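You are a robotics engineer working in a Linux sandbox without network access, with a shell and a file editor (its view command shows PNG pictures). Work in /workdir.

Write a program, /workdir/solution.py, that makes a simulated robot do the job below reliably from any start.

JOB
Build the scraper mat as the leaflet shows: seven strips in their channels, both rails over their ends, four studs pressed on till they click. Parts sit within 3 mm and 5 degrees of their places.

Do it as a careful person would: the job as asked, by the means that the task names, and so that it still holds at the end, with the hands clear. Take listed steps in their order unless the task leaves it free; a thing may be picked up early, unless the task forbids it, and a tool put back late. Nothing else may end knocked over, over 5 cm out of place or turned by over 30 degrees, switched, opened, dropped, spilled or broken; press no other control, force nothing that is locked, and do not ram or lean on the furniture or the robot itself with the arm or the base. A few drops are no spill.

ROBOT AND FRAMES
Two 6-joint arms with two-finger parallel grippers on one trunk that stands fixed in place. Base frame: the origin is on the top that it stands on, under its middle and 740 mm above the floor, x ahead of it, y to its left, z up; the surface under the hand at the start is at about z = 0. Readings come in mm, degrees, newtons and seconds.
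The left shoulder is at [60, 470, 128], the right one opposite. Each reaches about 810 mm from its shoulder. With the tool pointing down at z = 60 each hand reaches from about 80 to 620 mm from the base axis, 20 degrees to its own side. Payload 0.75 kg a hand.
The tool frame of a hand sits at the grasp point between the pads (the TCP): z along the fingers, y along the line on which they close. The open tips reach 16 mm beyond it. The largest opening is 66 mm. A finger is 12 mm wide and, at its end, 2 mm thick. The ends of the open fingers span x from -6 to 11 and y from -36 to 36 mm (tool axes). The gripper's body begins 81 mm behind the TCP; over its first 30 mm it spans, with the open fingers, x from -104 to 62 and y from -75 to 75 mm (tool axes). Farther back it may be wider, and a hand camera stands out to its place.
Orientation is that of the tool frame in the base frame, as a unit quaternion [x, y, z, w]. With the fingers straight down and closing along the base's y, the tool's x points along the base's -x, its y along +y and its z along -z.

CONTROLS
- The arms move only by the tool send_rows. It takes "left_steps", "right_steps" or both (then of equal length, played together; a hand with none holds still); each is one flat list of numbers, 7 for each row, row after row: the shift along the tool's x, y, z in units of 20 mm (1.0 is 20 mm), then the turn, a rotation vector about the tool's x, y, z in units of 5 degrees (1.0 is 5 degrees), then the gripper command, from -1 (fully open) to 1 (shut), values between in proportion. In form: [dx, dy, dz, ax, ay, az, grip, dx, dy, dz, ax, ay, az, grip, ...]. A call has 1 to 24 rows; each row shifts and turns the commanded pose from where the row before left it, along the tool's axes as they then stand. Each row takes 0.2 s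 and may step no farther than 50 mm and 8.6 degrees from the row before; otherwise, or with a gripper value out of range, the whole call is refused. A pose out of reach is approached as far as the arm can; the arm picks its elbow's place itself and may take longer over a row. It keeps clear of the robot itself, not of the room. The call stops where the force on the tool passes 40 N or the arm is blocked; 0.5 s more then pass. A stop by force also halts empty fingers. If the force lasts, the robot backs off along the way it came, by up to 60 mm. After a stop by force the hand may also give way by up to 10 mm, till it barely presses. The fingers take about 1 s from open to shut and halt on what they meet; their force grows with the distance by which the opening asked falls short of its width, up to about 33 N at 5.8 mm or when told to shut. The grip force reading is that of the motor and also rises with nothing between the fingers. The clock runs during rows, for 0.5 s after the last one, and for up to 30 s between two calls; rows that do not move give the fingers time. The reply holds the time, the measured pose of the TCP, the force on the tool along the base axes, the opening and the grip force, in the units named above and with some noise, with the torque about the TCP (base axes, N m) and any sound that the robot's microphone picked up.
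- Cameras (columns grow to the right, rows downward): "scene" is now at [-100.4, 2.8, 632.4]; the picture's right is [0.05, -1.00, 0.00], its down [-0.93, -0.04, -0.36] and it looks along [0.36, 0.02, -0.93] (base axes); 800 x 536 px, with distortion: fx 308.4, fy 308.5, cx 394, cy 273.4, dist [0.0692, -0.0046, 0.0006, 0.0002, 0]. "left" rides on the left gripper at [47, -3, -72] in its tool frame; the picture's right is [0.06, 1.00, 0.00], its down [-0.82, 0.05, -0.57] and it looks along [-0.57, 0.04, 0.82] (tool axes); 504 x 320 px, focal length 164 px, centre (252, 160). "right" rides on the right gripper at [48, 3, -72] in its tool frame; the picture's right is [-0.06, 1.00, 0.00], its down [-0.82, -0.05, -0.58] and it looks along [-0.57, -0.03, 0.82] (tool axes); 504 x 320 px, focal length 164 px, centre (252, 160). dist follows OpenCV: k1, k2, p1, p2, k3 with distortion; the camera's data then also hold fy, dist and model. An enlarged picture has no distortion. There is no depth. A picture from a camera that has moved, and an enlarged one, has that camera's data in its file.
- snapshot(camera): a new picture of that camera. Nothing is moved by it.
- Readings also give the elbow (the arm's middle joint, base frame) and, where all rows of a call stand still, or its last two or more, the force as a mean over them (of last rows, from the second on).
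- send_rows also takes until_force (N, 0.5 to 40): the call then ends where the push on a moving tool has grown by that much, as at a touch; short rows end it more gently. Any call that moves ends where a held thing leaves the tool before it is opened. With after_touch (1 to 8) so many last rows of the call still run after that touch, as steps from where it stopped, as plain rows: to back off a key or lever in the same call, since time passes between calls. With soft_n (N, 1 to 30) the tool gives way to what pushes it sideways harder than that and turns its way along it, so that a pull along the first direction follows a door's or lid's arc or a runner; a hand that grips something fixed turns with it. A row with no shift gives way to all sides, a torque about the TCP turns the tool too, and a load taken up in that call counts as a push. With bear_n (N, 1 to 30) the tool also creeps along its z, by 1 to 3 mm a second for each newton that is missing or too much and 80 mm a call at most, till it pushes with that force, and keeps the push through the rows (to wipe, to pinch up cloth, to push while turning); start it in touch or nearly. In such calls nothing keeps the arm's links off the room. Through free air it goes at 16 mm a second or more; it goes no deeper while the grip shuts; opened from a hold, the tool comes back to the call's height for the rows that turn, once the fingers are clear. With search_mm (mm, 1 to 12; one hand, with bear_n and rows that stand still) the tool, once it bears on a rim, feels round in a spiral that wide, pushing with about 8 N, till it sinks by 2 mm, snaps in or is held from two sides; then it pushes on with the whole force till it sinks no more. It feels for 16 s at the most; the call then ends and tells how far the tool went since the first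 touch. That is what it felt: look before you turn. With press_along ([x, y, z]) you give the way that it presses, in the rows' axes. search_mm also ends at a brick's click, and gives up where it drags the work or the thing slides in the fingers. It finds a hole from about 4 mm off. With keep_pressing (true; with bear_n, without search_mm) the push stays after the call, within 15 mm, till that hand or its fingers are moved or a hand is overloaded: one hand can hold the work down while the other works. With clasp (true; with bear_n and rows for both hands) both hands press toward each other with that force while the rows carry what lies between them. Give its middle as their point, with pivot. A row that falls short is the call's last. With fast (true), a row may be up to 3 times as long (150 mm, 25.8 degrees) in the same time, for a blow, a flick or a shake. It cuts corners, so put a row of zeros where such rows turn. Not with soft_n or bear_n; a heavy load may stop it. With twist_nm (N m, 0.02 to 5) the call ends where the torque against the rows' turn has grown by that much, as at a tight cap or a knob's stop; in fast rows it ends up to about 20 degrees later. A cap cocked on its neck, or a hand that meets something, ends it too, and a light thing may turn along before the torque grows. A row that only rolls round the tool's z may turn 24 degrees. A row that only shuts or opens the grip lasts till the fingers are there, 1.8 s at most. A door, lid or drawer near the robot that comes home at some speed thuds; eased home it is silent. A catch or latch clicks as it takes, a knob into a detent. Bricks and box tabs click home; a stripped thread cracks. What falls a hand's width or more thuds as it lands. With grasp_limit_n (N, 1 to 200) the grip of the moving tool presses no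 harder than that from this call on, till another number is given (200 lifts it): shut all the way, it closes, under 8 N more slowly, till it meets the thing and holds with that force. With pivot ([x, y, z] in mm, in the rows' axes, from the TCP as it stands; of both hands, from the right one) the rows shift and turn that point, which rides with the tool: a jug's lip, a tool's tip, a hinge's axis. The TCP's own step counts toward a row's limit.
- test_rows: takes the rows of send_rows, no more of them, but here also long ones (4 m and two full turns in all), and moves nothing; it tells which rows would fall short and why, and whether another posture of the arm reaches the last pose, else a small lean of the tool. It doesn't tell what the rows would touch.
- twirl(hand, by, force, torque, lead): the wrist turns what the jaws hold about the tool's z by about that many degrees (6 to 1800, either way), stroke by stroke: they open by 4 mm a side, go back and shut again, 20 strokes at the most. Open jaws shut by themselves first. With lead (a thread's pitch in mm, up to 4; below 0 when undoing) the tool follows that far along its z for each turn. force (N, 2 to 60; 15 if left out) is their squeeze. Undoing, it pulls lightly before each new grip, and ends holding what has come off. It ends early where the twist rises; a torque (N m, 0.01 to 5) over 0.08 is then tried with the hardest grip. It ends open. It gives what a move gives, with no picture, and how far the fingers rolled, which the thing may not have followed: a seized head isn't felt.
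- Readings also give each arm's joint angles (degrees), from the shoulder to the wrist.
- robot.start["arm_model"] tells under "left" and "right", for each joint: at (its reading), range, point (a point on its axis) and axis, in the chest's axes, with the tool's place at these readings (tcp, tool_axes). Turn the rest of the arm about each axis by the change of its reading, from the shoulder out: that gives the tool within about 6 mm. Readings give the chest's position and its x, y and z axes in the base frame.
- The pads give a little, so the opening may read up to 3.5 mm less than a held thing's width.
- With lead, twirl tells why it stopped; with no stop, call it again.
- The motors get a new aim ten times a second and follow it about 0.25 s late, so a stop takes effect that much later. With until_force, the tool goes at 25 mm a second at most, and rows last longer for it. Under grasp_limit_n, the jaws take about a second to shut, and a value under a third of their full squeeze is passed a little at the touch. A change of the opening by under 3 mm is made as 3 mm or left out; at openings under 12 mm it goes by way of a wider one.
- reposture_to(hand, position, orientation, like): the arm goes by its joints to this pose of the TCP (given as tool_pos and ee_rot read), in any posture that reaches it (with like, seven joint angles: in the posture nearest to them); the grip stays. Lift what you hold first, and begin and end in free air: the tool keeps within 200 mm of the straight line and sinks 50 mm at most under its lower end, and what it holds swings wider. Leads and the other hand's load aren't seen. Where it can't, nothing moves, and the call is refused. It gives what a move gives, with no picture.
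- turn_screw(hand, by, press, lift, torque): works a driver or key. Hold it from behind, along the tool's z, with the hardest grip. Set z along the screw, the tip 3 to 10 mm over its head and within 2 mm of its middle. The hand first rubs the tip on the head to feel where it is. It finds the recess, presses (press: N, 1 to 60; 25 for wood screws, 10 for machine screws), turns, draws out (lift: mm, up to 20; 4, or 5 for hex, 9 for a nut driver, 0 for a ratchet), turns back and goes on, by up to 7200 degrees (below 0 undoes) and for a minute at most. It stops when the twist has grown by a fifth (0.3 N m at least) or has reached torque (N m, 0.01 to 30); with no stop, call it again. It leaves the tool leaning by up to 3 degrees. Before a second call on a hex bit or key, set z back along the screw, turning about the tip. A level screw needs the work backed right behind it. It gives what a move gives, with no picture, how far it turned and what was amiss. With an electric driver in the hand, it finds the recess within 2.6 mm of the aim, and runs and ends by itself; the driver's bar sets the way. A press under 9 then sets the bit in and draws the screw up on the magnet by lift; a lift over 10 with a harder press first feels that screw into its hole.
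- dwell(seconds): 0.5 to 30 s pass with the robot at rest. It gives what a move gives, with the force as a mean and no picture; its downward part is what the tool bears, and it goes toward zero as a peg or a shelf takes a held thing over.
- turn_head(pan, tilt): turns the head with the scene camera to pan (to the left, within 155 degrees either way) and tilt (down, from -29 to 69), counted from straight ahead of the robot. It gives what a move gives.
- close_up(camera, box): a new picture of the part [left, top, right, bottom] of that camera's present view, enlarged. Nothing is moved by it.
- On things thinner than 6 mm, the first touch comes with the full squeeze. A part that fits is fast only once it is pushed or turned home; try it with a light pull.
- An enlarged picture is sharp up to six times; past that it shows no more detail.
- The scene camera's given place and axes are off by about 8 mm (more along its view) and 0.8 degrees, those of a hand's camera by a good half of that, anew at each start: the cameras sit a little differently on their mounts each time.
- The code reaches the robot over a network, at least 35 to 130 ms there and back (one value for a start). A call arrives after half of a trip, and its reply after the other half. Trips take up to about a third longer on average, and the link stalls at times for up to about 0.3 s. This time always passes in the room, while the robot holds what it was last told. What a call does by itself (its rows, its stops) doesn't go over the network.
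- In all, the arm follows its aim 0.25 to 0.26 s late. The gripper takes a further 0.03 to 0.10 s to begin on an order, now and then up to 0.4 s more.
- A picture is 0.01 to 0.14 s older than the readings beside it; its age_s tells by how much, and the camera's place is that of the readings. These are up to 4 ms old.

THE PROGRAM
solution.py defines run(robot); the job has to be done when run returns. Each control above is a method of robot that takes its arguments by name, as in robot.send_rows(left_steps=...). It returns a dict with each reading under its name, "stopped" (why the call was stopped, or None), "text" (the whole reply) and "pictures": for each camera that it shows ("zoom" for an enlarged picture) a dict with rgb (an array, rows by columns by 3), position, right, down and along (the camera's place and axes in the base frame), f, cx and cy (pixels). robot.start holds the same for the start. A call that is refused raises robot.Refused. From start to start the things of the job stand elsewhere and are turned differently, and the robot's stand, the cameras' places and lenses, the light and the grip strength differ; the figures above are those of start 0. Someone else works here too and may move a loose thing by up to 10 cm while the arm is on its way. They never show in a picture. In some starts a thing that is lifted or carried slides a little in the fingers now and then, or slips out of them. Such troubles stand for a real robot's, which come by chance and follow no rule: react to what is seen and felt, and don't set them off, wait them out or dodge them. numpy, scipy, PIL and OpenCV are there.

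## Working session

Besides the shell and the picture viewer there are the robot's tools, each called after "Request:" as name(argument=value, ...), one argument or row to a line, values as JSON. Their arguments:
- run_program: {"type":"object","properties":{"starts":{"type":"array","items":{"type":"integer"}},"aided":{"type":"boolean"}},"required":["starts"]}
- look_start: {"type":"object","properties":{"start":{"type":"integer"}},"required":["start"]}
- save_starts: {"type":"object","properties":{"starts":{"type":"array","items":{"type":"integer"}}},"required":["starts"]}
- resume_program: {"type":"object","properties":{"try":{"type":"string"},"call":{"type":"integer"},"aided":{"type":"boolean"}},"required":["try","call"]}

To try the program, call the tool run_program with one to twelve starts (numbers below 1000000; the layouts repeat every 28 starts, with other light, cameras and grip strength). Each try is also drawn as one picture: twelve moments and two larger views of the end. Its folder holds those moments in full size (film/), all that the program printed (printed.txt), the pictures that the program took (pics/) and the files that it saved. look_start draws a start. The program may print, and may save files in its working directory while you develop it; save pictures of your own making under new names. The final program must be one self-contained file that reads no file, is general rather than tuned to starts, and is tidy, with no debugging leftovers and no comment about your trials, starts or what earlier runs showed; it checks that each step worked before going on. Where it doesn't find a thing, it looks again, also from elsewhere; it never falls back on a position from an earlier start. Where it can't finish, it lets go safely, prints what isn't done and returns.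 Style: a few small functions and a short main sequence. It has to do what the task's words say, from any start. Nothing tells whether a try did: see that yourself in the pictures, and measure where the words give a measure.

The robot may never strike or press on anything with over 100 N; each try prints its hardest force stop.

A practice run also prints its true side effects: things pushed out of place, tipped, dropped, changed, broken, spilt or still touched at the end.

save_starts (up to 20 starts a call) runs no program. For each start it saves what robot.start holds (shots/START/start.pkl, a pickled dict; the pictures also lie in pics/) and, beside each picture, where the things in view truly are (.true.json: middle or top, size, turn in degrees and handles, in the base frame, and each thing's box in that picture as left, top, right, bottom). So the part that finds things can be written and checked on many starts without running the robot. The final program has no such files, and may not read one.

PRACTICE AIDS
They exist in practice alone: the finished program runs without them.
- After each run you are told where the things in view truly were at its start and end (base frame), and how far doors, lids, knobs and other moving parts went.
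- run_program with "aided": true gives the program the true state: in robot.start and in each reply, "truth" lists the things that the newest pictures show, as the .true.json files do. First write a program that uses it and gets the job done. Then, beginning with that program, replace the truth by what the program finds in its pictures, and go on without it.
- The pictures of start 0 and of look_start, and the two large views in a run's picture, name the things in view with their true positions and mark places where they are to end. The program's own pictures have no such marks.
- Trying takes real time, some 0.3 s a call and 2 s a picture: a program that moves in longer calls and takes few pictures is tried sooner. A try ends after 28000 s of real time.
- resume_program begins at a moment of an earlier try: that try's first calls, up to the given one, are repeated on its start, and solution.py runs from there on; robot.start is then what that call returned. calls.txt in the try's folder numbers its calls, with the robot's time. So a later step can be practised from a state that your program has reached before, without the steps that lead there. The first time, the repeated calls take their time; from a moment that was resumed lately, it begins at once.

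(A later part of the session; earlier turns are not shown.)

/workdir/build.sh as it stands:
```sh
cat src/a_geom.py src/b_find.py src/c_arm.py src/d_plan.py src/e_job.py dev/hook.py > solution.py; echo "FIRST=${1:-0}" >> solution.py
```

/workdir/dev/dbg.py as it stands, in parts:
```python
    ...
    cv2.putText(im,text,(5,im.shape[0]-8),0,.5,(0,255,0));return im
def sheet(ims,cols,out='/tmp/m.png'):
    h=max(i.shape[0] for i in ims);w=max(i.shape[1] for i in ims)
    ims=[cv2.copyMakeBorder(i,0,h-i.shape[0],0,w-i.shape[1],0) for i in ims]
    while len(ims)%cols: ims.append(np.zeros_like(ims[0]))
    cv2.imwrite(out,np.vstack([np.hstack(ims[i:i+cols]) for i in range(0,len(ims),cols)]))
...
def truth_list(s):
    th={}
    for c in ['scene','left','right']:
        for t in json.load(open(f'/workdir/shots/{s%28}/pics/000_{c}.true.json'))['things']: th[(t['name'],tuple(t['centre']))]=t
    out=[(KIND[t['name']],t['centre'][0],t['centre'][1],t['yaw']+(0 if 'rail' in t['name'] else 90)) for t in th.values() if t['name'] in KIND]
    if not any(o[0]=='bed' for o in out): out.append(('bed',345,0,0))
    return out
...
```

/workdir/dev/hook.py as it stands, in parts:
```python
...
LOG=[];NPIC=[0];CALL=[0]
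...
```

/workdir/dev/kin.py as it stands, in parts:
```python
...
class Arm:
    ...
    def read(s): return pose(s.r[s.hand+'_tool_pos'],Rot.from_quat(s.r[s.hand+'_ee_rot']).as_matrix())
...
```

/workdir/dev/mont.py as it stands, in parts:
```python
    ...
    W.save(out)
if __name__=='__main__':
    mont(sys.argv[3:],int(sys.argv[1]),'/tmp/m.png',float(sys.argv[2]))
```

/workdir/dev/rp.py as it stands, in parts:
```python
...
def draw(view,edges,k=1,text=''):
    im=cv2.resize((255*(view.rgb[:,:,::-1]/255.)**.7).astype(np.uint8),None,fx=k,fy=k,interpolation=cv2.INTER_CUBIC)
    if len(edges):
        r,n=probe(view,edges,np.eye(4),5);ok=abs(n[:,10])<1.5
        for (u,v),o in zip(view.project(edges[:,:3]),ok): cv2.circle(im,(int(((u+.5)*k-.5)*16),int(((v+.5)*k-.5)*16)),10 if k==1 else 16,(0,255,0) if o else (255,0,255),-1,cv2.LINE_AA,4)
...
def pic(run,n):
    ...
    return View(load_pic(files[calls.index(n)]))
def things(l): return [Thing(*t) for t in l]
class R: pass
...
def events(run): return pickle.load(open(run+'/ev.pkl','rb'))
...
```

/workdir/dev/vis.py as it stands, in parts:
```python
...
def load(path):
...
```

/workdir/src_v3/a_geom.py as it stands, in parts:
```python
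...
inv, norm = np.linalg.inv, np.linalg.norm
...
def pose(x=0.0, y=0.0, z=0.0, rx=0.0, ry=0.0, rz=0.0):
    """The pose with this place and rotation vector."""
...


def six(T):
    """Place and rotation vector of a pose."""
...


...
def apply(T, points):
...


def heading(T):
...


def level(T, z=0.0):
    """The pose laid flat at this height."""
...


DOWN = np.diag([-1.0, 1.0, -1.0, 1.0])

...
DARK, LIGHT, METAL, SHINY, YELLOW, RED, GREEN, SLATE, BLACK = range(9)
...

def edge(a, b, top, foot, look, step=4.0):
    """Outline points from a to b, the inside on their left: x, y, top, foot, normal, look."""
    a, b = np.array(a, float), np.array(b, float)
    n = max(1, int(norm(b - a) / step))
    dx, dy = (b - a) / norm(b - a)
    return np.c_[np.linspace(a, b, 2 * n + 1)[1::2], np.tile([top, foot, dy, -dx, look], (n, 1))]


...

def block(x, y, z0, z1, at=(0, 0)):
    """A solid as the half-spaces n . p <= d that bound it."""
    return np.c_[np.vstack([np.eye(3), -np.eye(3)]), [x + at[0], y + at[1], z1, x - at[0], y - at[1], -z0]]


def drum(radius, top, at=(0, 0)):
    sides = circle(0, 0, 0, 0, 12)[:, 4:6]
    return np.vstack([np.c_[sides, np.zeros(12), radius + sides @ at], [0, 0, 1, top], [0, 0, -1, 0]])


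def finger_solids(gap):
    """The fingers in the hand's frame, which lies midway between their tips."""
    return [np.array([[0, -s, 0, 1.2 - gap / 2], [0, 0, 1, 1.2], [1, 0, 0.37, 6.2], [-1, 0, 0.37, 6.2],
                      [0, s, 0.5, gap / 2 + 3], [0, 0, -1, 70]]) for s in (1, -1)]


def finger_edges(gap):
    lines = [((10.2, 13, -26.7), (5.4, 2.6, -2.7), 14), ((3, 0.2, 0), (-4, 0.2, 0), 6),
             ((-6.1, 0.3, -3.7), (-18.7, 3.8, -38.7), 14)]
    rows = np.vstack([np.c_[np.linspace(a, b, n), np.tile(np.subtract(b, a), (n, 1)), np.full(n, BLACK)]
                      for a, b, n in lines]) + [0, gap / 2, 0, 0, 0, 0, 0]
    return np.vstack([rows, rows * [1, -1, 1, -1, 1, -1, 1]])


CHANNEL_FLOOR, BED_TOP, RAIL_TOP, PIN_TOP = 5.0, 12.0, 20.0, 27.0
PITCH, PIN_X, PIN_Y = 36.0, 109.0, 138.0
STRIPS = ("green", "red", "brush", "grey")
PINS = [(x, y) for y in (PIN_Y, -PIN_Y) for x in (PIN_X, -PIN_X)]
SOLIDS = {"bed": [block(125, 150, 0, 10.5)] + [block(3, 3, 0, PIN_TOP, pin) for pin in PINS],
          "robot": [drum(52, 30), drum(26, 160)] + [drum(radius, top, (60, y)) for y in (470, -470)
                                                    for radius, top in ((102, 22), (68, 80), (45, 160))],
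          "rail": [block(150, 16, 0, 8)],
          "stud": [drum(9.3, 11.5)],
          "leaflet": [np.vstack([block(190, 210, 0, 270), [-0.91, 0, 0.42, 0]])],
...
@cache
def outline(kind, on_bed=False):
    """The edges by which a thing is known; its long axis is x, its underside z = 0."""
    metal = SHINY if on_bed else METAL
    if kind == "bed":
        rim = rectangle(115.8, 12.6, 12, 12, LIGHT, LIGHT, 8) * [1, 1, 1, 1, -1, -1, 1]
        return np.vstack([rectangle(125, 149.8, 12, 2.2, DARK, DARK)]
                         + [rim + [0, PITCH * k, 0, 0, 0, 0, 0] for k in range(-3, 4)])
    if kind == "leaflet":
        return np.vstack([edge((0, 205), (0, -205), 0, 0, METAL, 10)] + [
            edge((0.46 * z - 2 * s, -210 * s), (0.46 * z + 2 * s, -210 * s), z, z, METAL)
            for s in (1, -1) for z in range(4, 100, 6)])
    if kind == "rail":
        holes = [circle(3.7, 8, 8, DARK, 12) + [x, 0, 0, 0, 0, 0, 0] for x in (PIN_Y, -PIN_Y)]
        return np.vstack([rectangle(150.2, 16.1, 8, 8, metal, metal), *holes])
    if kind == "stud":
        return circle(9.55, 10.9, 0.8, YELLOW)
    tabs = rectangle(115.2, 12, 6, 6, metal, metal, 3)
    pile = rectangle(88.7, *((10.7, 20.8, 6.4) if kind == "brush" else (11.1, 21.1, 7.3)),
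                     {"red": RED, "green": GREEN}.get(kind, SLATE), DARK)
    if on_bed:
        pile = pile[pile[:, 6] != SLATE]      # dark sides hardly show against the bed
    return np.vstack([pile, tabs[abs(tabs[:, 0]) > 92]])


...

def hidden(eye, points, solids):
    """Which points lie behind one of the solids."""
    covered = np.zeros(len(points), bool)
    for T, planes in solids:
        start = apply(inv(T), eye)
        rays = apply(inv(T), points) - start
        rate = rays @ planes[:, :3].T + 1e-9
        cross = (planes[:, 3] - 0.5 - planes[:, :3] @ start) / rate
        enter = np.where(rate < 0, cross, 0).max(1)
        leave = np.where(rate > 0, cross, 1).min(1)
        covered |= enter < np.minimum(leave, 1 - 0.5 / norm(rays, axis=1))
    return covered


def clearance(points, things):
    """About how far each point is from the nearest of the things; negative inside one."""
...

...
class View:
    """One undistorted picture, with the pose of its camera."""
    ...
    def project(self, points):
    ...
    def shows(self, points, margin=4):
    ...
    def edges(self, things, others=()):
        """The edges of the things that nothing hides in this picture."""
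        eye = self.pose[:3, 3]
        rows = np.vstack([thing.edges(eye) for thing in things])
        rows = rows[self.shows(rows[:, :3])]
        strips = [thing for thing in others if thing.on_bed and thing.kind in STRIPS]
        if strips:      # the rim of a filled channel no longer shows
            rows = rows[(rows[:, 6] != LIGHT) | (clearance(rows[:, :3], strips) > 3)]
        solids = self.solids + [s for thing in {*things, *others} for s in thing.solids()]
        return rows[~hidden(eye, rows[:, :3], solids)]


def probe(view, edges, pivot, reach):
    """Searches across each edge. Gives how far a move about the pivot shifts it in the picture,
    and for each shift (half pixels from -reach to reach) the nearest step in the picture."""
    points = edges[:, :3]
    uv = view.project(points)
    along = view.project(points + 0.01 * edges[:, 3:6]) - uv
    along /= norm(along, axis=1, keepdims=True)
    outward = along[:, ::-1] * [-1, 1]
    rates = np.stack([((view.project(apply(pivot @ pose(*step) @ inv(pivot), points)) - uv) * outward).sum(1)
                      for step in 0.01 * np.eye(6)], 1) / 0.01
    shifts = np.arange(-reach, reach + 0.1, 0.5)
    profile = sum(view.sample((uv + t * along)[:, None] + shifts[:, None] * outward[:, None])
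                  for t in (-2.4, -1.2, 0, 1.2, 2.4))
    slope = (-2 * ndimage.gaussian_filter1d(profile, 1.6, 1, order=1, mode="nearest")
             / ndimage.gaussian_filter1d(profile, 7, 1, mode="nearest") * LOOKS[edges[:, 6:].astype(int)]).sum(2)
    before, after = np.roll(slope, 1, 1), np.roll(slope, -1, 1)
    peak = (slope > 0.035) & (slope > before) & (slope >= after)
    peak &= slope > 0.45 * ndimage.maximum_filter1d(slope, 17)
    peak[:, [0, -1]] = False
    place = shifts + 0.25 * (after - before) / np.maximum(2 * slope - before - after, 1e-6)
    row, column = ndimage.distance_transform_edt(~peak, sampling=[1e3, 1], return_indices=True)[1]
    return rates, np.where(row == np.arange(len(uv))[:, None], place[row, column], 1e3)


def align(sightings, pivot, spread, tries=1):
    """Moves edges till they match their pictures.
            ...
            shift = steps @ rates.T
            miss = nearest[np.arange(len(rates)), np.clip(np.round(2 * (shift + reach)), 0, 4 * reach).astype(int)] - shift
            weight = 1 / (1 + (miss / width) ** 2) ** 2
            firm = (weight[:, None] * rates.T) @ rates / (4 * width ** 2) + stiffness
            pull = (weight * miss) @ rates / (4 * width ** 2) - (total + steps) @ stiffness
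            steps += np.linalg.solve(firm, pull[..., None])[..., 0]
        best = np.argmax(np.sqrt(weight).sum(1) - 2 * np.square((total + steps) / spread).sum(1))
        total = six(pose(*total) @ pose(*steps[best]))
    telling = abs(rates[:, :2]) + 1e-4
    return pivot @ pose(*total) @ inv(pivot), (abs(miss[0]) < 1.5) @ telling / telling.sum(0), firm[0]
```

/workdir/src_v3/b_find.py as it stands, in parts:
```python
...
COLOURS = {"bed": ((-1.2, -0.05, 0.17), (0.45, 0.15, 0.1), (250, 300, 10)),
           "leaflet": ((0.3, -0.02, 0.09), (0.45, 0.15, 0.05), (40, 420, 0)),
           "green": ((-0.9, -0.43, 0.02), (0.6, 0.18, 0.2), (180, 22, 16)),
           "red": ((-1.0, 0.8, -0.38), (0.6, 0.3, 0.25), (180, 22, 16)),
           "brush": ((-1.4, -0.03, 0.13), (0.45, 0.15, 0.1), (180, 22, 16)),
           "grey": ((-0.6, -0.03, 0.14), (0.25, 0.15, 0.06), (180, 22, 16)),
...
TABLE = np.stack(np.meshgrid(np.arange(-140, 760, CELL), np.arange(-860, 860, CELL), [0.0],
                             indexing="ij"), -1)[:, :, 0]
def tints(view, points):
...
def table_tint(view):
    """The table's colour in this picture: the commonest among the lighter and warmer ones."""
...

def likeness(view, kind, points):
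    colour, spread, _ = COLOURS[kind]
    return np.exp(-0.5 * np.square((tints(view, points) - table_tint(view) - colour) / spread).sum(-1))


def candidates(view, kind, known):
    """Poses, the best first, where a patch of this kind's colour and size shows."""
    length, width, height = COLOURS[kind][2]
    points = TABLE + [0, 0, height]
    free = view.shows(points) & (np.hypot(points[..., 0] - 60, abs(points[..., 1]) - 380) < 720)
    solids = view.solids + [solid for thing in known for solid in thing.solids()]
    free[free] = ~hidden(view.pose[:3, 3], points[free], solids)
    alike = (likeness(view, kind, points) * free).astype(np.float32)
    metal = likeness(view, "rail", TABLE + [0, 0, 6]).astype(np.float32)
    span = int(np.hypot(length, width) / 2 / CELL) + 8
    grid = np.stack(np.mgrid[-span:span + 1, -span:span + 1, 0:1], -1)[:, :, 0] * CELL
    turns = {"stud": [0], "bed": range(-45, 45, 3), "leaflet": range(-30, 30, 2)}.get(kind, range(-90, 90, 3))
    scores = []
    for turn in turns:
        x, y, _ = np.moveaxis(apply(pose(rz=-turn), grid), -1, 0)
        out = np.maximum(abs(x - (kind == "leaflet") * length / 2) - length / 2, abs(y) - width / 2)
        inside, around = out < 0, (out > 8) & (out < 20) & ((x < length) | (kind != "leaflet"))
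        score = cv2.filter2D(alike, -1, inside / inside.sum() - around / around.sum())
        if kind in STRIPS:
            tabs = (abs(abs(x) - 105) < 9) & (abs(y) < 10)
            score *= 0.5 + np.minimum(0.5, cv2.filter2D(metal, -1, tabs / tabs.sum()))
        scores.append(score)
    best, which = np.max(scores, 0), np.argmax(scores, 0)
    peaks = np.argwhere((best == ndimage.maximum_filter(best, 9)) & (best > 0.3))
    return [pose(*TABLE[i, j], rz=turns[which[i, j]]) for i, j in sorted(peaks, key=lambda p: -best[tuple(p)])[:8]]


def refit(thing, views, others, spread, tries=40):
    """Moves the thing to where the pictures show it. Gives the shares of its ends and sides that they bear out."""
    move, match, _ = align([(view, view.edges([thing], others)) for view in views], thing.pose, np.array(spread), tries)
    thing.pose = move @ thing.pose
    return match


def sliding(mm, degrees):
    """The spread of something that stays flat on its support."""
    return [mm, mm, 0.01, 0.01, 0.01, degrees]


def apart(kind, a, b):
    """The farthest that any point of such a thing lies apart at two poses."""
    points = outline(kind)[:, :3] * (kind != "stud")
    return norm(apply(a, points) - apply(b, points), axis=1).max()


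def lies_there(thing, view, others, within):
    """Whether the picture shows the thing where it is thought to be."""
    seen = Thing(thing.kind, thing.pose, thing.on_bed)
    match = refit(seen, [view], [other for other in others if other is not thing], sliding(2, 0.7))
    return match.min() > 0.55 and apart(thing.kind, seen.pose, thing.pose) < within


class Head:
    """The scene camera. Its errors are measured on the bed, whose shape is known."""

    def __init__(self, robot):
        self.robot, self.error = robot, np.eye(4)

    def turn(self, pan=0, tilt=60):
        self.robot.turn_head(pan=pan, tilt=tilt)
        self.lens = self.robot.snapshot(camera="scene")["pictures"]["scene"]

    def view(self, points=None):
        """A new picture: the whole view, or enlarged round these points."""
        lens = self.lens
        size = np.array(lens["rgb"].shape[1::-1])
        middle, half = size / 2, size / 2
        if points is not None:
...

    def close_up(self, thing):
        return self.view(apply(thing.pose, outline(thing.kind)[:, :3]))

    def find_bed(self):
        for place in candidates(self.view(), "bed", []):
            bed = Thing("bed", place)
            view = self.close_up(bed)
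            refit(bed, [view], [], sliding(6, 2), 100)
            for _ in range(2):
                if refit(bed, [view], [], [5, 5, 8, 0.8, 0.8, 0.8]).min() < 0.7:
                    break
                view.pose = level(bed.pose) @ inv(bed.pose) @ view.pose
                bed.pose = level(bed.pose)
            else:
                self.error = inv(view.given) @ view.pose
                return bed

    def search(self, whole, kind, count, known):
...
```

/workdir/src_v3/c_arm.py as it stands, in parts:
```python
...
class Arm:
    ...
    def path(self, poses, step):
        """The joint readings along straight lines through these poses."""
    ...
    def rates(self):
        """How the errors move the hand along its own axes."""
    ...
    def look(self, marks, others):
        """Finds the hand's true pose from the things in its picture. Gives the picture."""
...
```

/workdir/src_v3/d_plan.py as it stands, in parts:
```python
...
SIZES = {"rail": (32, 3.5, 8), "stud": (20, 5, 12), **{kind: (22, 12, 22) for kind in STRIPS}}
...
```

```bash
cd /workdir; python3 - <<'E'
s=open('src/a_geom.py').read()
a=s.index('def edge(a, b, top');b=s.index('def block(')
s=s[:a]+'''def line(a, b, front, back, look, step=4.0):
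    """Points of an edge that shows where the face on its left is turned to the eye, and the other away.

    Each row holds the point, the edge's direction, the two faces' normals and the look.
    """
    way = np.subtract(b, a) / norm(np.subtract(b, a))
    count = max(1, int((norm(np.subtract(b, a)) - 3) / step))
    points = np.add(a, b) / 2 + step * (np.arange(count)[:, None] - (count - 1) / 2) * way
    return np.c_[points, np.tile([*way, *front, *back, look], (count, 1))]


def sides(corners):
    """The sides of a polygon, each with how densely it is sampled."""
    return [(a, b, 2 if norm(b - a) < 40 else 4) for a, b in zip(corners, np.roll(corners, -1, 0))]


def face(corners, z, look, up=UP):
    """The outline of a level face, or of a mark on one."""
    return np.vstack([line((*a, z), (*b, z), up, -up, look, step) for a, b, step in sides(corners[::int(up[2])])])


def prism(corners, foot, top, look, ends=None):
    """The edges of a prism, from whichever side it is seen. Its short sides may look different."""
    rows, normals = [], [np.cross((*(b - a), 0), UP) / norm(b - a) for a, b, _ in sides(corners)]
    for i, (a, b, step) in enumerate(sides(corners)):
        rim = ends if ends is not None and step == 2 else look
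        for p, q, one, other, *rest in (((*a, top), (*b, top), UP, normals[i], rim, step),
                                        ((*a, foot), (*b, foot), normals[i], -UP, rim, step),
                                        ((*a, top), (*a, foot), normals[i], normals[i - 1], look, 2)):
            rows += [line(p, q, one, other, *rest), line(q, p, other, one, *rest)]
    return np.vstack(rows)


def oblong(x, y):
    return np.array([(x, y), (-x, y), (-x, -y), (x, -y)])


def circle(radius, count):
    angles = np.arange(count) * 2 * np.pi / count
    return radius * np.c_[np.cos(angles), np.sin(angles)]


'''+s[b:]
s=s.replace('''DOWN = np.diag([-1.0, 1.0, -1.0, 1.0])''','''UP = np.array([0.0, 0.0, 1.0])
DOWN = np.diag([-1.0, 1.0, -1.0, 1.0])''')
s=s.replace('''    sides = circle(0, 0, 0, 0, 12)[:, 4:6]
    return np.vstack([np.c_[sides, np.zeros(12), radius + sides @ at], [0, 0, 1, top], [0, 0, -1, 0]])''','''    return np.vstack([np.c_[circle(1, 12), np.zeros(12), radius + circle(1, 12) @ at], [0, 0, 1, top], [0, 0, -1, 0]])''')
a=s.index('    return [np.array([[0, -s, 0, 1.2');b=s.index('def finger_edges')
s=s[:a]+'''    return [solid for s in (1, -1) for solid in (
        np.array([[0, -s, -0.07, 1.5 - gap / 2], [0, s, 0.45, gap / 2 + 3], [1, 0, 0.2, 6.3], [-1, 0, 0.37, 6.1],
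                  [0, 0, 1, 1.2], [0, 0, -1, 100]]), block(15.5, 17.5, -100, -48, (0, s * (gap / 2 + 25))))]


'''+s[b:]
s=s.replace("36.0, 109.0, 138.0","36.0, 108.0, 138.0")
s=s.replace('''PINS = [''','''SIZES = {"rail": (32, 8), "stud": (20, 12), **{kind: (22, 22) for kind in STRIPS}}      # width and height
PINS = [''')
a=s.index('@cache\ndef outline');b=s.index('def hidden(')
s=s[:a]+'''@cache
def outline(kind):
    """The edges by which a thing is known; its long axis is x, its underside z = 0."""
    if kind == "bed":
        rims = [face(oblong(115.8, 12.6)[::-1] + (0, PITCH * k), BED_TOP, LIGHT)[::2] for k in range(-3, 4)]
        return np.vstack([prism(oblong(125, 149.8), 2.2, BED_TOP, DARK), *rims])
    if kind == "leaflet":
        corners = [(46, 210, 100), (0, 210, 0), (0, -210, 0), (46, -210, 100)]
        return np.vstack([line(a, b, (-1, 0, 0.46), (1, 0, -0.46), METAL, 8) for a, b in zip(corners, corners[1:])])
    if kind == "rail":
        holes = [face(circle(3.8, 12) + (x, 0), 8, DARK) for x in (PIN_Y, -PIN_Y)]
        return np.vstack([face(oblong(150.2, 16.1), 8, METAL), face(oblong(150.2, 16.1), 0, METAL, -UP), *holes])
    if kind == "stud":
        return np.vstack([prism(circle(9.65, 32), 0.8, 10.9, YELLOW), face(circle(3.4, 12), 0, DARK, -UP)])
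    width, foot, top = (10.7, 6.4, 20.8) if kind == "brush" else (11.1, 7.3, 21.1)
    pile = prism(oblong(88.7, width), foot, top, {"red": RED, "green": GREEN}.get(kind, SLATE), DARK)
    tabs = face(oblong(115.2, 12), 6, METAL)
    return np.vstack([pile, tabs[abs(tabs[:, 0]) > 92], face(oblong(115.2, 12), 0, METAL, -UP)])


@dataclass(eq=False)
class Thing:
    kind: str
    pose: np.ndarray
    askew_in: "View" = None     # the picture that shows it, if it doesn't lie squarely on the table

    def solids(self):
        return [(self.pose, planes) for planes in SOLIDS[self.kind]]

    def points(self):
        return apply(self.pose, outline(self.kind)[::3, :3])

    def edges(self, eye):
        """Points, directions and looks of the outline as it shows from that eye."""
        rows = outline(self.kind)
        rays = apply(inv(self.pose), eye) - rows[:, :3]
        rows = rows[((rays * rows[:, 6:9]).sum(1) > 0) & ((rays * rows[:, 9:12]).sum(1) <= 0)]
        return np.c_[apply(self.pose, rows[:, :3]), rows[:, 3:6] @ self.pose[:3, :3].T, rows[:, 12]]

    def quarters(self):
        """By how many quarter turns it has toppled."""
        _, y, z = self.pose[2, :3]
        return round((np.arccos(np.clip(z, -1, 1)) if self.kind == "stud" else -np.arctan2(y, z)) * 2 / np.pi)

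    def stance(self):
        """A frame in its middle, with z through the side that lies uppermost."""
        middle, turn = pose(z=SIZES.get(self.kind, (0, 0))[1] / 2), 90 * self.quarters()
        if self.kind == "stud":
            return middle @ pose(rz=heading(self.pose.T) * (turn == 90)) @ pose(ry=turn)
        return middle @ pose(rx=turn)


'''+s[b:]
a=s.index('        strips = [thing for thing in others');b=s.index('def probe(')
s=s[:a]+'''        things = {*things, *others}
        strips = [thing for thing in things if thing.kind in STRIPS]
        if strips:      # the rim of a filled channel no longer shows
            rows = rows[(rows[:, 6] != LIGHT) | (clearance(rows[:, :3], strips) > 3)]
        over_bed = hidden(eye, 3 * rows[:, :3] - 2 * eye, [s for t in things if t.kind == "bed" for s in t.solids()])
        rows[over_bed & (rows[:, 6] == METAL), 6] = SHINY
        rows = rows[~over_bed | (rows[:, 6] != SLATE)]      # dark sides hardly show against the bed
        return rows[~hidden(eye, rows[:, :3], self.solids + [s for thing in things for s in thing.solids()])]


'''+s[b:]
s=s.replace('''    telling = abs(rates[:, :2]) + 1e-4
    return pivot @ pose(*total) @ inv(pivot), (abs(miss[0]) < 1.5) @ telling / telling.sum(0), firm[0]''','''    matching, telling = abs(miss[0]) < 1.2 + 0.4 * norm(rates[:, :3], axis=1), abs(rates[:, :2]) + 1e-4
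    return pivot @ pose(*total) @ inv(pivot), matching @ telling / telling.sum(0), firm[0]''')
open('src/a_geom.py','w').write(s)

s=open('src/b_find.py').read()
a=s.index('def candidates(');b=s.index('    span = int(')
s=s[:a]+'''def candidates(view, kind, known, before=None):
    """Poses, the best first, where a patch of this kind's colour and size shows.

    With an earlier picture, what has changed since counts too: it may have fallen there, any way up.
    """
    length, width, height = COLOURS[kind][2]
    points = TABLE + [0, 0, height]
    free = view.shows(points) & (np.hypot(points[..., 0] - 60, abs(points[..., 1]) - 380) < 720)
    solids = view.solids + [solid for thing in known for solid in thing.solids()]
    free[free] = ~hidden(view.pose[:3, 3], points[free], solids)
    alike, metal = likeness(view, kind, points), likeness(view, "rail", TABLE + [0, 0, 6])
    if before:
        change = tints(view, points) - table_tint(view) - tints(before, points) + table_tint(before)
        changed = np.clip(norm(change * (1, 2, 3), axis=-1) / 0.25 - 0.5, 0, 1) * before.shows(points)
        alike, free = np.maximum(alike, metal * (kind in STRIPS)), 0.4 * free + 0.6 * changed
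    alike = alike * free
'''+s[b:]
s=s.replace("(best > 0.3))","(best > (0.1 if before else 0.3)))")
s=s.replace('''def likeness(view, kind, points):
    colour, spread, _ = COLOURS[kind]
    return np.exp(-0.5 * np.square((tints(view, points) - table_tint(view) - colour) / spread).sum(-1))''','''def likeness(view, kind, points):
    colour, spread, _ = COLOURS[kind]
    return np.exp(-0.5 * np.square((tints(view, points) - table_tint(view) - colour) / spread).sum(-1))''')
a=s.index('def refit(');b=s.index('class Head')
s=s[:a]+'''def refit(thing, views, others, spread, tries=40):
    """Moves the thing to where the pictures show it. Gives the shares of its ends and sides that they bear out."""
    sightings = [(view, view.edges([thing], others)) for view in views]
    move, match, _ = align(sightings, thing.pose @ thing.stance(), np.array(spread), tries)
    thing.pose = move @ thing.pose
    return match


def sliding(thing, mm):
    """How far off a thing may be that stays flat on its support."""
    return [mm, mm, 0.01, 0.01, 0.01, mm * (4 if thing.kind == "stud" else 0.3)]


def tumbling(thing, mm):
    """How far off a thing may be that lies anyhow."""
    return [mm, mm, 2, 10, 10, 4 * mm] if thing.kind == "stud" else [mm, mm, 7, 2 * mm + 2, 3, 0.4 * mm]


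def lies_there(thing, view, others, within):
    """Whether the picture shows the thing where it is thought to be."""
    seen = Thing(thing.kind, thing.pose)
    ends, sides = refit(seen, [view], [other for other in others if other is not thing], [2, 2, 0.01, 0.01, 0.01, 0.7])
    return ends > 0.75 and sides > 0.4 and norm(seen.points() - thing.points(), axis=1).max() < within


def landings(view, kind, place, known):
    """The ways in which a thing may have come to rest that shows at this place."""
    if kind == "stud":
        turns = [pose(), pose(ry=180)] + [pose(rz=a) @ pose(ry=b) for a in range(0, 360, 45) for b in (90, 40, 140)]
    else:
        turns = [pose(rx=a) for a in {"leaflet": [0], "rail": [0, 35, -35]}.get(kind, range(0, 360, 45))]
    middle = apply(place, (0, 0, COLOURS[kind][2][2]))
    ray = (view.pose[:3, 3] - middle) / (view.pose[2, 3] - middle[2])
    for turn in turns:
        thing = Thing(kind, pose(*middle, rz=heading(place)) @ turn)
        thing.pose = thing.pose @ pose(*-thing.stance()[:3, 3])
        lifts = (np.arange(0, 60, 2) - thing.points()[:, 2].min())[:, None] * ray
        if (thing.pose @ thing.stance())[2, 2] > 0.99:
            yield Thing(kind, pose(*lifts[0]) @ thing.pose)
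        room = clearance(thing.points() + lifts[:, None], known).min(1)
        if room.min() < 6 and kind != "leaflet":        # it may lie on something
            for lift in lifts[(room > -2) & np.r_[True, room[:-1] <= -2]]:
                yield Thing(kind, pose(*lift) @ thing.pose, view)


def recognise(view, kind, place, known):
    """The thing at this place, lying in the way that explains the picture best; None if no way does."""
    best, top = None, 0
    for thing in landings(view, kind, place, known):
        spread = tumbling if thing.askew_in else sliding
        refit(thing, [view], known, spread(thing, 5), 60)
        match = refit(thing, [view], known, spread(thing, 1.5), 10)
        middle = (thing.pose @ thing.stance())[:3, 3]
        sunk = min(clearance(thing.points(), known).min(), thing.points()[:, 2].min())
        score = (match.mean() - 0.45 - 0.08 * bool(thing.askew_in)) * len(view.edges([thing], known)) ** 0.5
        if match.min() > 0.5 and clearance(middle, known) > 2 and sunk > (-9 if thing.askew_in else -3) and score > top:
            best, top = thing, score
    return best if top > 1.2 else None


def search(places, closer, kind, count, known):
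    """Up to so many things of this kind at these places; closer gives a good picture of a thing."""
    found = []
    for place in places:
        if len(found) < count and not any(t.kind == kind and norm(t.pose[:2, 3] - place[:2, 3]) < 12 for t in found):
            thing = recognise(closer(Thing(kind, place)), kind, place, known + found)
            found += [thing] * bool(thing)
    return found


'''+s[b:]
a=s.index('    def close_up(self, thing)')
s=s[:a]+'''    def close_up(self, thing):
        return self.view(thing.points())

    def find_bed(self):
        for place in candidates(self.view(), "bed", []):
            bed = Thing("bed", place)
            view = self.close_up(bed)
            refit(bed, [view], [], sliding(bed, 6), 100)
            for _ in range(2):
                if refit(bed, [view], [], [5, 5, 8, 0.8, 0.8, 0.8]).min() < 0.7:
                    break
                view.pose = level(bed.pose) @ inv(bed.pose) @ view.pose
                bed.pose = level(bed.pose)
            else:
                self.error = inv(view.given) @ view.pose
                return bed
'''
open('src/b_find.py','w').write(s)
E
cat > dev/t6.py <<'E'
import sys;sys.path[:0]=['/workdir/dev','/workdir/src']
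from dbg import *;import time
exec(open('src/a_geom.py').read()+open('src/b_find.py').read())
class FH(Head):
    def view(s,points=None):
        vs=[View(z) for z in D['zooms']+[D['scene']]]
        for v in vs: v.pose=v.given@s.error
        return vs[-1] if points is None else next((v for v in vs if v.shows(points).all()),vs[-1])
for f in sorted(glob.glob('runs/009_*/data.pkl')+glob.glob('runs/010_*/data.pkl'))[int(sys.argv[1])::int(sys.argv[2])]:
    s=int(f.split('start')[1].split('/')[0]);D=pickle.load(open(f,'rb'));LOG=[]
    tl=truth_list(s)
    if s==12: tl[-1]=('bed',345,100,0)
    t0=time.time();h=FH(None);bed=h.find_bed();things=[bed,Thing("robot",pose())];whole=h.view()
    for k,n in dict(leaflet=1,green=1,red=2,brush=2,grey=2,rail=2,stud=4).items(): things+=search(candidates(whole,k,things),h.close_up,k,n,things)
    b=[t for t in tl if t[0]=='bed'][0];W=pose(b[1],b[2])@inv(bed.pose);errs=[]
    for k,x,y,a in tl:
        e=[np.r_[(W@t.pose)[:2,3]-[x,y],(heading(W@t.pose)-a+90)%180-90 if k!='stud' else 0] for t in things if t.kind==k]
        errs.append(min(e,key=norm) if e else np.full(3,99))
    lf=[six(W@t.pose)[[0,1,2,5]] for t in things if t.kind=='leaflet']
    print(s,len(things),'max',abs(np.array(errs)).max(0),'leaf',lf,'%.1fs'%(time.time()-t0),[(t.kind,t.quarters(),bool(t.askew_in)) for t in things if t.quarters() or t.askew_in],flush=True)
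E
export OMP_NUM_THREADS=1; (python3 dev/t6.py 0 2 > /tmp/o1 2>&1 &  python3 dev/t6.py 1 2 > /tmp/o2 2>&1; wait); cat /tmp/o1 /tmp/o2
```

```text
0 16 max [1.54 1.02 0.65] leaf [array([486.45,  49.87,   0.  ,  -0.18])] 7.0s []
10 16 max [1.09 1.14 0.46] leaf [array([536.44, 100.44,   0.  ,  -0.53])] 6.9s []
2 16 max [1.37 0.51 0.54] leaf [array([503.04, 123.63,   0.  ,  -0.78])] 6.8s []
4 16 max [1.22 1.07 0.45] leaf [array([516.63, 206.27,   0.  ,   4.86])] 7.1s []
6 16 max [1.75 1.36 0.47] leaf [array([508.8 ,  71.78,   0.  ,   1.3 ])] 7.2s []
8 16 max [1.24 0.73 0.4 ] leaf [array([519.04, 218.45,   0.  ,  -3.57])] 7.1s []
12 16 max [1.27 0.84 0.54] leaf [array([525.75, 115.08,   0.  ,  -1.09])] 7.2s []
16 16 max [1.25 0.72 0.37] leaf [array([525.03,  78.91,   0.  ,   0.81])] 7.0s []
1 16 max [1.45 1.55 0.36] leaf [array([513.82,  43.35,   0.  ,   2.44])] 7.0s []
11 16 max [1.24 0.69 0.46] leaf [array([536.73,  99.65,   0.  ,   0.06])] 6.9s []
3 16 max [1.12 0.89 0.54] leaf [array([536.41,  49.96,   0.  ,  -0.18])] 6.8s []
5 16 max [1.07 0.98 0.48] leaf [array([512.81, 104.41,   0.  ,  -1.14])] 7.0s []
7 16 max [1.26 1.15 0.56] leaf [array([530.55,  85.28,   0.  ,   0.96])] 7.4s []
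9 16 max [1.29 1.25 0.5 ] leaf [array([500.05,  53.17,   0.  ,  -1.46])] 7.0s []
14 16 max [1.28 0.74 0.56] leaf [array([533.18, 105.41,   0.  ,  -0.43])] 7.4s []
23 16 max [1.31 1.05 0.47] leaf [array([510.11, 159.25,   0.  ,   2.09])] 7.0s []
```

```bash
cd /workdir; sed -i 's/def things(l): return \[Thing(\*t) for t in l\]/def things(l): return [Thing(*t[:2]) for t in l]/; s/a.held=ev\[.held.\] and Thing(\*ev\[.held.\])/a.held=ev["held"] and Thing(*ev["held"][:2])/' dev/rp.py
cat > dev/t9.py <<'E'
exec(open('/workdir/dev/rp.py').read())
import time
def case(run,call,kind,before):
    run='runs/'+run;E=[e for e in events(run) if e['what']=='refit']
    bedv=pic(run,call);whole=pic(run,call+1)
    e=[e for e in E if e['call']==call and e['kind']=='bed'][0];err=inv(bedv.given)@e['views'][0][1]
    bef=pic(run,before)
    for v in(bedv,whole,bef): v.pose=v.given@err
    known=[Thing('bed',e['pose'])]+[t for t in things(e['others']) if t.kind!='bed']
    # drop the lost one
    cand=[t for t in known if t.kind==kind and not lies_there(t,bedv if bedv.shows(t.points()).all() else whole,known,3)]
    known=[t for t in known if t not in cand]
    closer=lambda t: bedv if bedv.shows(t.points()).all() else whole
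    t0=time.time()
    c1=candidates(whole,kind,known);c2=candidates(whole,kind,known,bef)
    print(run,kind,'lost',[six(t.pose).round() for t in cand],'\n plain',[six(c)[[0,1,5]] for c in c1],'\n change',[six(c)[[0,1,5]] for c in c2])
    ims=[]
    for p in (c1+c2)[:4]:
        t=recognise(closer(Thing(kind,p)),kind,p,known)
        print('  ',six(p)[[0,1,5]],'->',t and (six(t.pose@t.stance()),t.quarters(),bool(t.askew_in)))
        if t and not ims:
            v=closer(t);e=v.edges([t],known);k=2 if v is bedv else 4
            if kind=='stud':k*=2
            im=draw(v,e,k);uv=v.project(e[:,:3])*k;m=(uv.min(0)+uv.max(0))/2;h=np.maximum(np.ptp(uv,axis=0)/2+40,120)
            a=np.maximum(m-h,0).astype(int);b=(m+h).astype(int);im=im[a[1]:b[1],a[0]:b[0]];ims.append(cv2.resize(im,None,fx=min(1,600/max(im.shape)),fy=min(1,600/max(im.shape)),interpolation=cv2.INTER_AREA))
    print('  %.1fs'%(time.time()-t0))
    return ims
def wholes(run,upto):
    return [e['call'] for e in events('runs/'+run) if e['what']=='refit' and e['kind']=='leaflet' and e['call']<upto]
ims=[]
for run,call,kind in (('017_start111',46,'green'),('017_start122',295,'grey'),('017_start121',636,'stud'),('017_start113',352,'rail'),('017_start115',151,'red')):
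    E=[e for e in events('runs/'+run) if e['what']=='refit' and e['kind']=='leaflet']
    w=[e['call'] for e in E if e['call']<call-10];nxt=[e['call'] for e in E if e['call']>=call][0]
    ims+=case(run,nxt-1,kind,w[-1] if w[-1]>21 else 20)
sheet(ims,len(ims))
E
python3 dev/t9.py
```

```text
runs/017_start111 green lost [array([ 409., -425.,   81.,    0.,   -1.,  -20.])] 
 plain [array([ 432., -504.,  -21.])] 
 change [array([ 432., -504.,  -21.]), array([452., 516.,   0.]), array([332., 512.,   0.]), array([ 476., -336.,   -3.]), array([ 572., -340.,    0.]), array([ 532., -340.,    0.]), array([ 608., -820.,  -33.]), array([756., 440., -90.])]
   [ 432. -504.  -21.] -> None
   [ 432. -504.  -21.] -> None
   [452. 516.   0.] -> None
   [332. 512.   0.] -> None
  3.5s
runs/017_start122 grey lost [array([347.,  -7.,  92.,   1.,  -1.,   0.])] 
 plain [array([308., 820., -90.]), array([304., 740., -90.]), array([ 732., -228.,  -90.])] 
 change [array([380., -12.,   0.]), array([348., -12.,   0.]), array([ 652., -824.,  -30.]), array([352., 652.,  30.]), array([248., 596.,  30.]), array([300., 624.,  30.]), array([ 592., -856.,  -90.]), array([ 432., -324.,    0.])]
   [308. 820. -90.] -> None
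   [304. 740. -90.] -> None
   [ 732. -228.  -90.] -> None
   [380. -12.   0.] -> None
  3.5s
runs/017_start121 stud lost [array([ 449., -136.,   71.,    1.,    0.,  140.])] 
 plain [] 
 change [array([ 484., -140.,    0.])]
   [ 484. -140.    0.] -> (array([ 481.46, -140.31,    6.  ,  -69.86,   67.08,  -65.19]), 1, True)
  1.8s
runs/017_start113 rail lost [array([228.,  22.,  12.,  -0.,  -0.,  90.])] 
 plain [array([564., 680.,   0.]), array([468., 680.,   0.]), array([340., 816., -90.]), array([340., 856., -90.]), array([628., 788., -57.]), array([ -72., -664.,  -33.]), array([748., 492., -84.]), array([700., 660., -63.])] 
 change [array([236.,  24., -90.]), array([564., 680.,   0.]), array([468., 680.,   0.]), array([340., 816., -90.]), array([628., 788., -57.]), array([ -72., -664.,  -33.]), array([340., 856., -90.]), array([748., 492., -84.])]
   [564. 680.   0.] -> None
   [468. 680.   0.] -> None
   [340. 816. -90.] -> None
   [340. 856. -90.] -> None
  1.8sTraceback (most recent call last):
  File "/workdir/dev/t9.py", line 33, in <module>
    w=[e['call'] for e in E if e['call']<call-10];nxt=[e['call'] for e in E if e['call']>=call][0]
                                                      ~~~~~~~~~~~~~~~~~~~~~~~~~~~~~~~~~~~~~~~~~^^^
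IndexError: list index out of range
```

```bash
cd /workdir; cat > dev/t9.py <<'E'
exec(open('/workdir/dev/rp.py').read())
import time
def load(run,call,kind):
    run='runs/'+run;E=[e for e in events(run) if e['what']=='refit']
    L=[e['call'] for e in E if e['kind']=='leaflet'];w=[c for c in L if c<call-10];before=w[-1] if w[-1]>21 else 20
    call=[c for c in L if c>=call][0]-1
    bedv=pic(run,call);whole=pic(run,call+1)
    e=[e for e in E if e['call']==call and e['kind']=='bed'][0];err=inv(bedv.given)@e['views'][0][1]
    bef=pic(run,before)
    for v in(bedv,whole,bef): v.pose=v.given@err
    known=[Thing('bed',e['pose'])]+[t for t in things(e['others']) if t.kind!='bed']
    cand=[t for t in known if t.kind==kind and not lies_there(t,bedv if bedv.shows(t.points()).all() else whole,known,3)]
    known=[t for t in known if t not in cand]
    return whole,bef,known,lambda t: bedv if bedv.shows(t.points()).all() else whole
def crop(v,t,known,size=500,text=''):
    e=v.edges([t],known);uv=v.project(t.points());k=int(np.clip(size/(np.ptp(uv,axis=0).max()+30),1,8)+.5)
    im=draw(v,e,k);uv=uv*k;m=(uv.min(0)+uv.max(0))/2;h=np.maximum(np.ptp(uv,axis=0)/2+30,90)
    a=np.maximum(m-h,0).astype(int);b=(m+h).astype(int);im=im[a[1]:b[1],a[0]:b[0]];f=min(1,size/max(im.shape))
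    im=cv2.resize(im,None,fx=f,fy=f,interpolation=cv2.INTER_AREA);cv2.putText(im,text,(3,14),0,.45,(0,255,255));return im
def table(v,kind,p,known):
    out=[]
    for thing in landings(v,kind,p,known):
        s0=six(thing.pose@thing.stance());q=thing.quarters();roll=np.degrees(np.arctan2(*thing.pose[2,1:3]))
        spread = tumbling if thing.askew_in else sliding
        refit(thing, [v], known, spread(thing, 5), 60)
        match = refit(thing, [v], known, spread(thing, 1.5), 10)
        n=len(v.edges([thing],known));sc=(match.mean()-.45-.08*bool(thing.askew_in))*n**.5
        print('   roll %4.0f'%roll,'ask' if thing.askew_in else 'tab','z %.0f'%s0[2],'->',six(thing.pose@thing.stance()).round(0),thing.quarters(),match,n,'%.1f'%sc,'sunk %.1f %.1f'%(clearance(thing.points(),known).min(),thing.points()[:,2].min()))
        out.append((sc,thing))
    return [t for _,t in sorted(out,key=lambda o:-o[0])]
if __name__=='__main__':
  ims=[]
  for run,call,kind in (('017_start111',46,'green'),('017_start122',295,'grey'),('017_start113',352,'rail'),('017_start121',636,'stud')):
    whole,bef,known,closer=load(run,call,kind)
    p=candidates(whole,kind,known,bef)[0];v=closer(Thing(kind,p));print(run,six(p))
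    ts=table(v,kind,p,known) if kind!='stud' else [recognise(v,kind,p,known)]
    ims+=[crop(v,t,known) for t in ts[:2]]
  h=max(i.shape[0] for i in ims);cv2.imwrite('/tmp/m.png',np.hstack([cv2.copyMakeBorder(i,0,h-i.shape[0],0,4,0) for i in ims]))
E
python3 dev/t9.py
```

```text
017_start111 [ 432. -504.    0.    0.    0.  -21.]
   roll    0 tab z 11 -> [ 433. -510.   11.   -0.   -0.  -21.] 0 [0.15 0.09] 150 -4.0 sunk 67.1 -0.0
   roll   90 tab z 12 -> [ 433. -509.   12.   -0.   -0.  -22.] -1 [0.38 0.67] 191 1.1 sunk 64.7 -0.0
   roll  180 tab z 10 -> [ 439. -504.   10.   -0.   -0.  -22.] -2 [0.   0.37] 182 -3.6 sunk 61.6 -0.0
   roll  -90 tab z 12 -> [ 434. -506.   12.   -0.   -0.  -22.] 1 [0.02 0.3 ] 149 -3.5 sunk 73.4 -0.0
017_start122 [380. -12.   0.   0.   0.   0.]
   roll    0 tab z 11 -> [384. -12.  11.  -0.   0.   0.] 0 [0.   0.21] 33 -2.0 sunk -4.5 -0.0
   roll    0 ask z 21 -> [373. -12.  13.  -1.   3.  -0.] 0 [0.09 0.5 ] 52 -1.7 sunk -5.2 -3.1
   roll   45 ask z 26 -> [371. -12.  25. -45.  -0.   0.] -1 [0.08 0.15] 60 -3.2 sunk -2.2 8.3
   roll   90 tab z 12 -> [380. -14.  12.  -0.   0.   0.] -1 [0.8  0.73] 12 1.1 sunk -5.0 -0.0
   roll   90 ask z 22 -> [374. -13.  20.  -2.   1.   0.] -1 [0.82 0.46] 60 0.9 sunk -4.5 5.8
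   roll  135 ask z 25 -> [373. -16.  25. -25.   0.   0.] -2 [0.04 0.83] 139 -1.1 sunk 0.4 10.8
   roll  180 tab z 10 -> [384. -11.  10.  -0.  -0.   0.] -2 [0.  0.5] 132 -2.3 sunk -4.9 -0.0
   roll  180 ask z 20 -> [377. -11.  20.  -1.  -0.   0.] -2 [0.  0.5] 132 -3.2 sunk -0.9 9.6
   roll -135 ask z 25 -> [372.  -7.  24.  23.   1.   0.] 2 [0.04 0.84] 137 -1.0 sunk -0.9 9.6
   roll  -90 tab z 12 -> [381. -17.  12.  -0.   0.   1.] 1 [0.69 0.29] 46 0.3 sunk -4.5 -0.0
   roll  -90 ask z 22 -> [374. -17.  20.  -5.   0.  -0.] 1 [0.59 0.46] 97 -0.0 sunk -3.0 7.5
   roll  -45 ask z 26 -> [371.  -9.  24. -45.  -0.   1.] 0 [0.12 0.38] 60 -2.2 sunk -2.9 7.6
017_start113 [236.  24.   0.   0.   0. -90.]
   roll    0 tab z 4 -> [238.  27.   4.   0.   0. -90.] 0 [0.43 0.49] 16 0.0 sunk -3.0 -0.0
   roll    0 ask z 14 -> [230.  25.  13.   5.  -5. -90.] 0 [0.27 0.96] 190 1.2 sunk -3.1 6.6
   roll   35 ask z 23 -> [225.  22.  27.  24. -24. -88.] 0 [0.81 0.94] 200 4.9 sunk 2.9 15.2
   roll  -35 ask z 23 -> [224.  22.  24.   3.  -3. -90.] 0 [0.56 0.99] 200 3.5 sunk 0.4 18.2
017_start121 [ 484. -140.    0.    0.    0.    0.]
```

View /tmp/m.png

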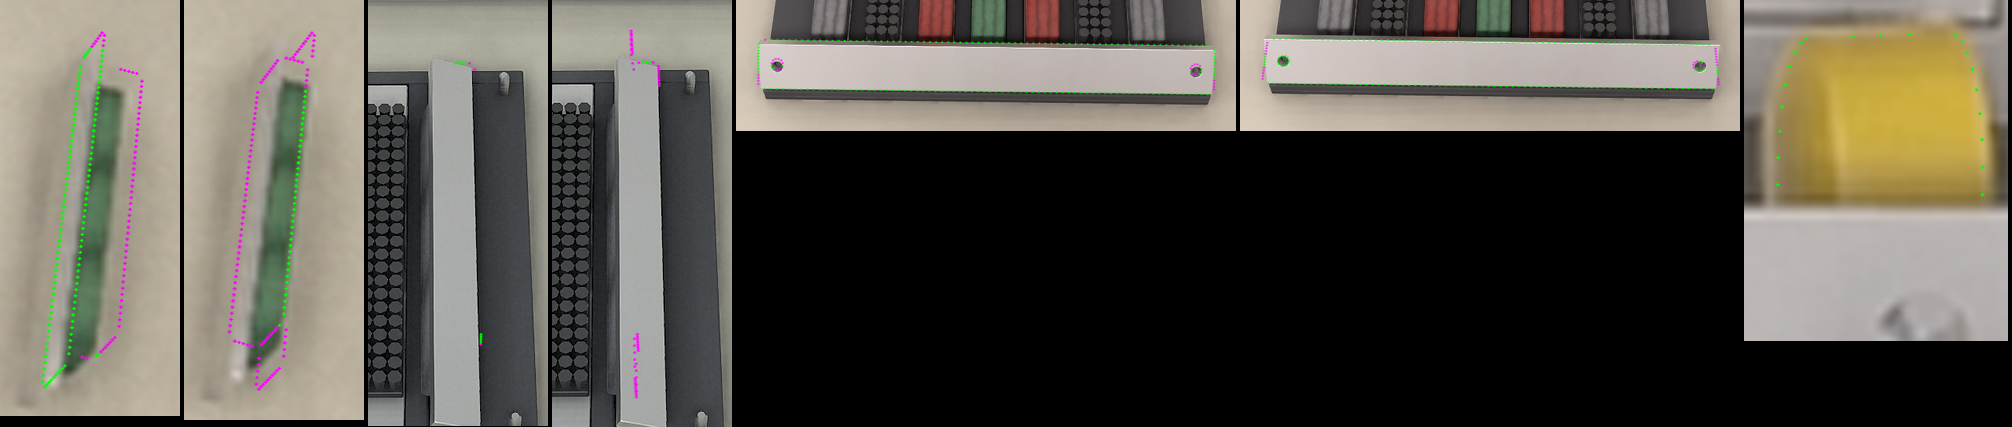

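```bash
cd /workdir; python3 - <<'E'
s=open('src/a_geom.py').read()
s=s.replace('''        return np.vstack([face(oblong(150.2, 16.1), 8, METAL), face(oblong(150.2, 16.1), 0, METAL, -UP), *holes])''','''        return np.vstack([prism(oblong(150.2, 16.1), 0, 8, METAL), *holes])''')
s=s.replace('''    tabs = face(oblong(115.2, 12), 6, METAL)
    return np.vstack([pile, tabs[abs(tabs[:, 0]) > 92], face(oblong(115.2, 12), 0, METAL, -UP)])''','''    plate = prism(oblong(115.2, 12), 0, 6, METAL)
    by_pile = (abs(plate[:, 0]) < 92) & (plate[:, 2] == 6)
    plate[by_pile, 12] = SHINY
    return np.vstack([pile, plate[~by_pile | (plate[:, 8] < 1)]])''')
s=s.replace('''        rays = apply(inv(self.pose), eye) - rows[:, :3]
        rows = rows[((rays * rows[:, 6:9]).sum(1) > 0) & ((rays * rows[:, 9:12]).sum(1) <= 0)]
''','''        rays = apply(inv(self.pose), eye) - rows[:, :3]
        matt = ~np.isin(rows[:, 12], (METAL, SHINY))        # upright metal only mirrors the table
        front, back = (((rays * normals).sum(1) > 0) & (matt | (normals @ self.pose[2, :3] > 0.4))
                       for normals in (rows[:, 6:9], rows[:, 9:12]))
        rows = rows[front & ~back]
''')
open('src/a_geom.py','w').write(s)
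s=open('src/b_find.py').read()
s=s.replace('''        refit(thing, [view], known, spread(thing, 5), 60)
''','''        refit(thing, [view], known, np.multiply(spread(thing, 5), [1 + (kind != "stud"), 1, 1, 1, 1, 1]), 100)
''')
open('src/b_find.py','w').write(s)
s=open('dev/t9.py').read()
s=s.replace("refit(thing, [v], known, spread(thing, 5), 60)","refit(thing, [v], known, np.multiply(spread(thing, 5), [1 + (kind != 'stud'), 1, 1, 1, 1, 1]), 100)")
s=s.replace("p=candidates(whole,kind,known,bef)[0]","p=candidates(whole,kind,known,bef)[int(kind=='grey')]")
open('dev/t9.py','w').write(s)
E
python3 dev/t9.py
```

```text
017_start111 [ 432. -504.    0.    0.    0.  -21.]
   roll    0 tab z 11 -> [ 432. -510.   11.    0.    0.  -21.] 0 [0.15 0.09] 150 -4.0 sunk 67.5 -0.0
   roll   90 tab z 12 -> [ 427. -497.   12.   -0.   -0.  -22.] -1 [0.41 0.98] 173 3.3 sunk 52.9 -0.0
   roll  180 tab z 10 -> [ 438. -504.   10.   -0.   -0.  -22.] -2 [0.   0.37] 182 -3.5 sunk 60.6 -0.0
   roll  -90 tab z 12 -> [ 423. -501.   12.   -0.   -0.  -22.] 1 [0.28 0.47] 228 -1.1 sunk 67.4 -0.0
017_start122 [348. -12.   0.   0.   0.   0.]
   roll    0 tab z 11 -> [351. -12.  11.  -0.  -0.  -0.] 0 [0. 0.] 9 -1.4 sunk -4.5 -0.0
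   roll    0 ask z 21 -> [353. -11.  27.   0.  -1.   0.] 0 [0.33 0.9 ] 58 0.7 sunk 3.2 13.7
   roll   45 ask z 26 -> [344. -17.  25.  38.   0.   0.] 0 [0.23 0.91] 103 0.4 sunk -2.4 8.1
   roll   90 tab z 12 -> [351.  -7.  12.  -0.   0.  -0.] -1 [0.5  0.54] 126 0.8 sunk -5.0 -0.0
   roll   90 ask z 22 -> [344.  -2.  27. -19.  -0.   0.] -1 [0.  0.6] 132 -2.7 sunk 1.1 11.6
   roll  135 ask z 25 -> [342. -17.  25. -42.  -1.  -0.] -2 [0.49 0.93] 139 2.1 sunk -2.5 8.0
   roll  180 tab z 10 -> [354. -11.  10.   0.  -0.   0.] 2 [0.46 0.58] 132 0.8 sunk -4.9 -0.0
   roll  180 ask z 20 -> [346. -10.  22.  -0.   0.   0.] -2 [0.63 0.62] 132 1.1 sunk 1.2 11.7
   roll -135 ask z 25 -> [345.  -6.  24.  40.   0.   0.] 2 [0.53 0.95] 139 2.5 sunk -1.3 9.2
   roll  -90 tab z 12 -> [350. -12.  12.  -0.  -0.   0.] 1 [0.87 0.44] 126 2.3 sunk -5.0 -0.0
   roll  -90 ask z 22 -> [342. -11.  21.   1.   0.   0.] 1 [0.77 0.42] 132 0.8 sunk -1.1 9.4
   roll  -45 ask z 26 -> [346.  -6.  26. -39.  -1.   0.] 0 [0.28 0.97] 103 1.0 sunk -2.0 8.5
017_start113 [236.  24.   0.   0.   0. -90.]
   roll    0 tab z 4 -> [238.  27.   4.   0.  -0. -90.] 0 [0.36 0.  ] 16 -1.1 sunk -3.0 -0.0
   roll    0 ask z 14 -> [230.  25.  12.   5.  -5. -90.] 0 [0.27 0.96] 190 1.2 sunk -3.2 6.4
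   roll   35 ask z 23 -> [226.  22.  26.  23. -23. -88.] 0 [0.73 0.92] 204 4.2 sunk 2.1 14.1
   roll  -35 ask z 23 -> [225.  21.  22.   3.  -3. -90.] 0 [0.48 0.98] 199 2.8 sunk -0.9 17.0
017_start121 [ 484. -140.    0.    0.    0.    0.]
```

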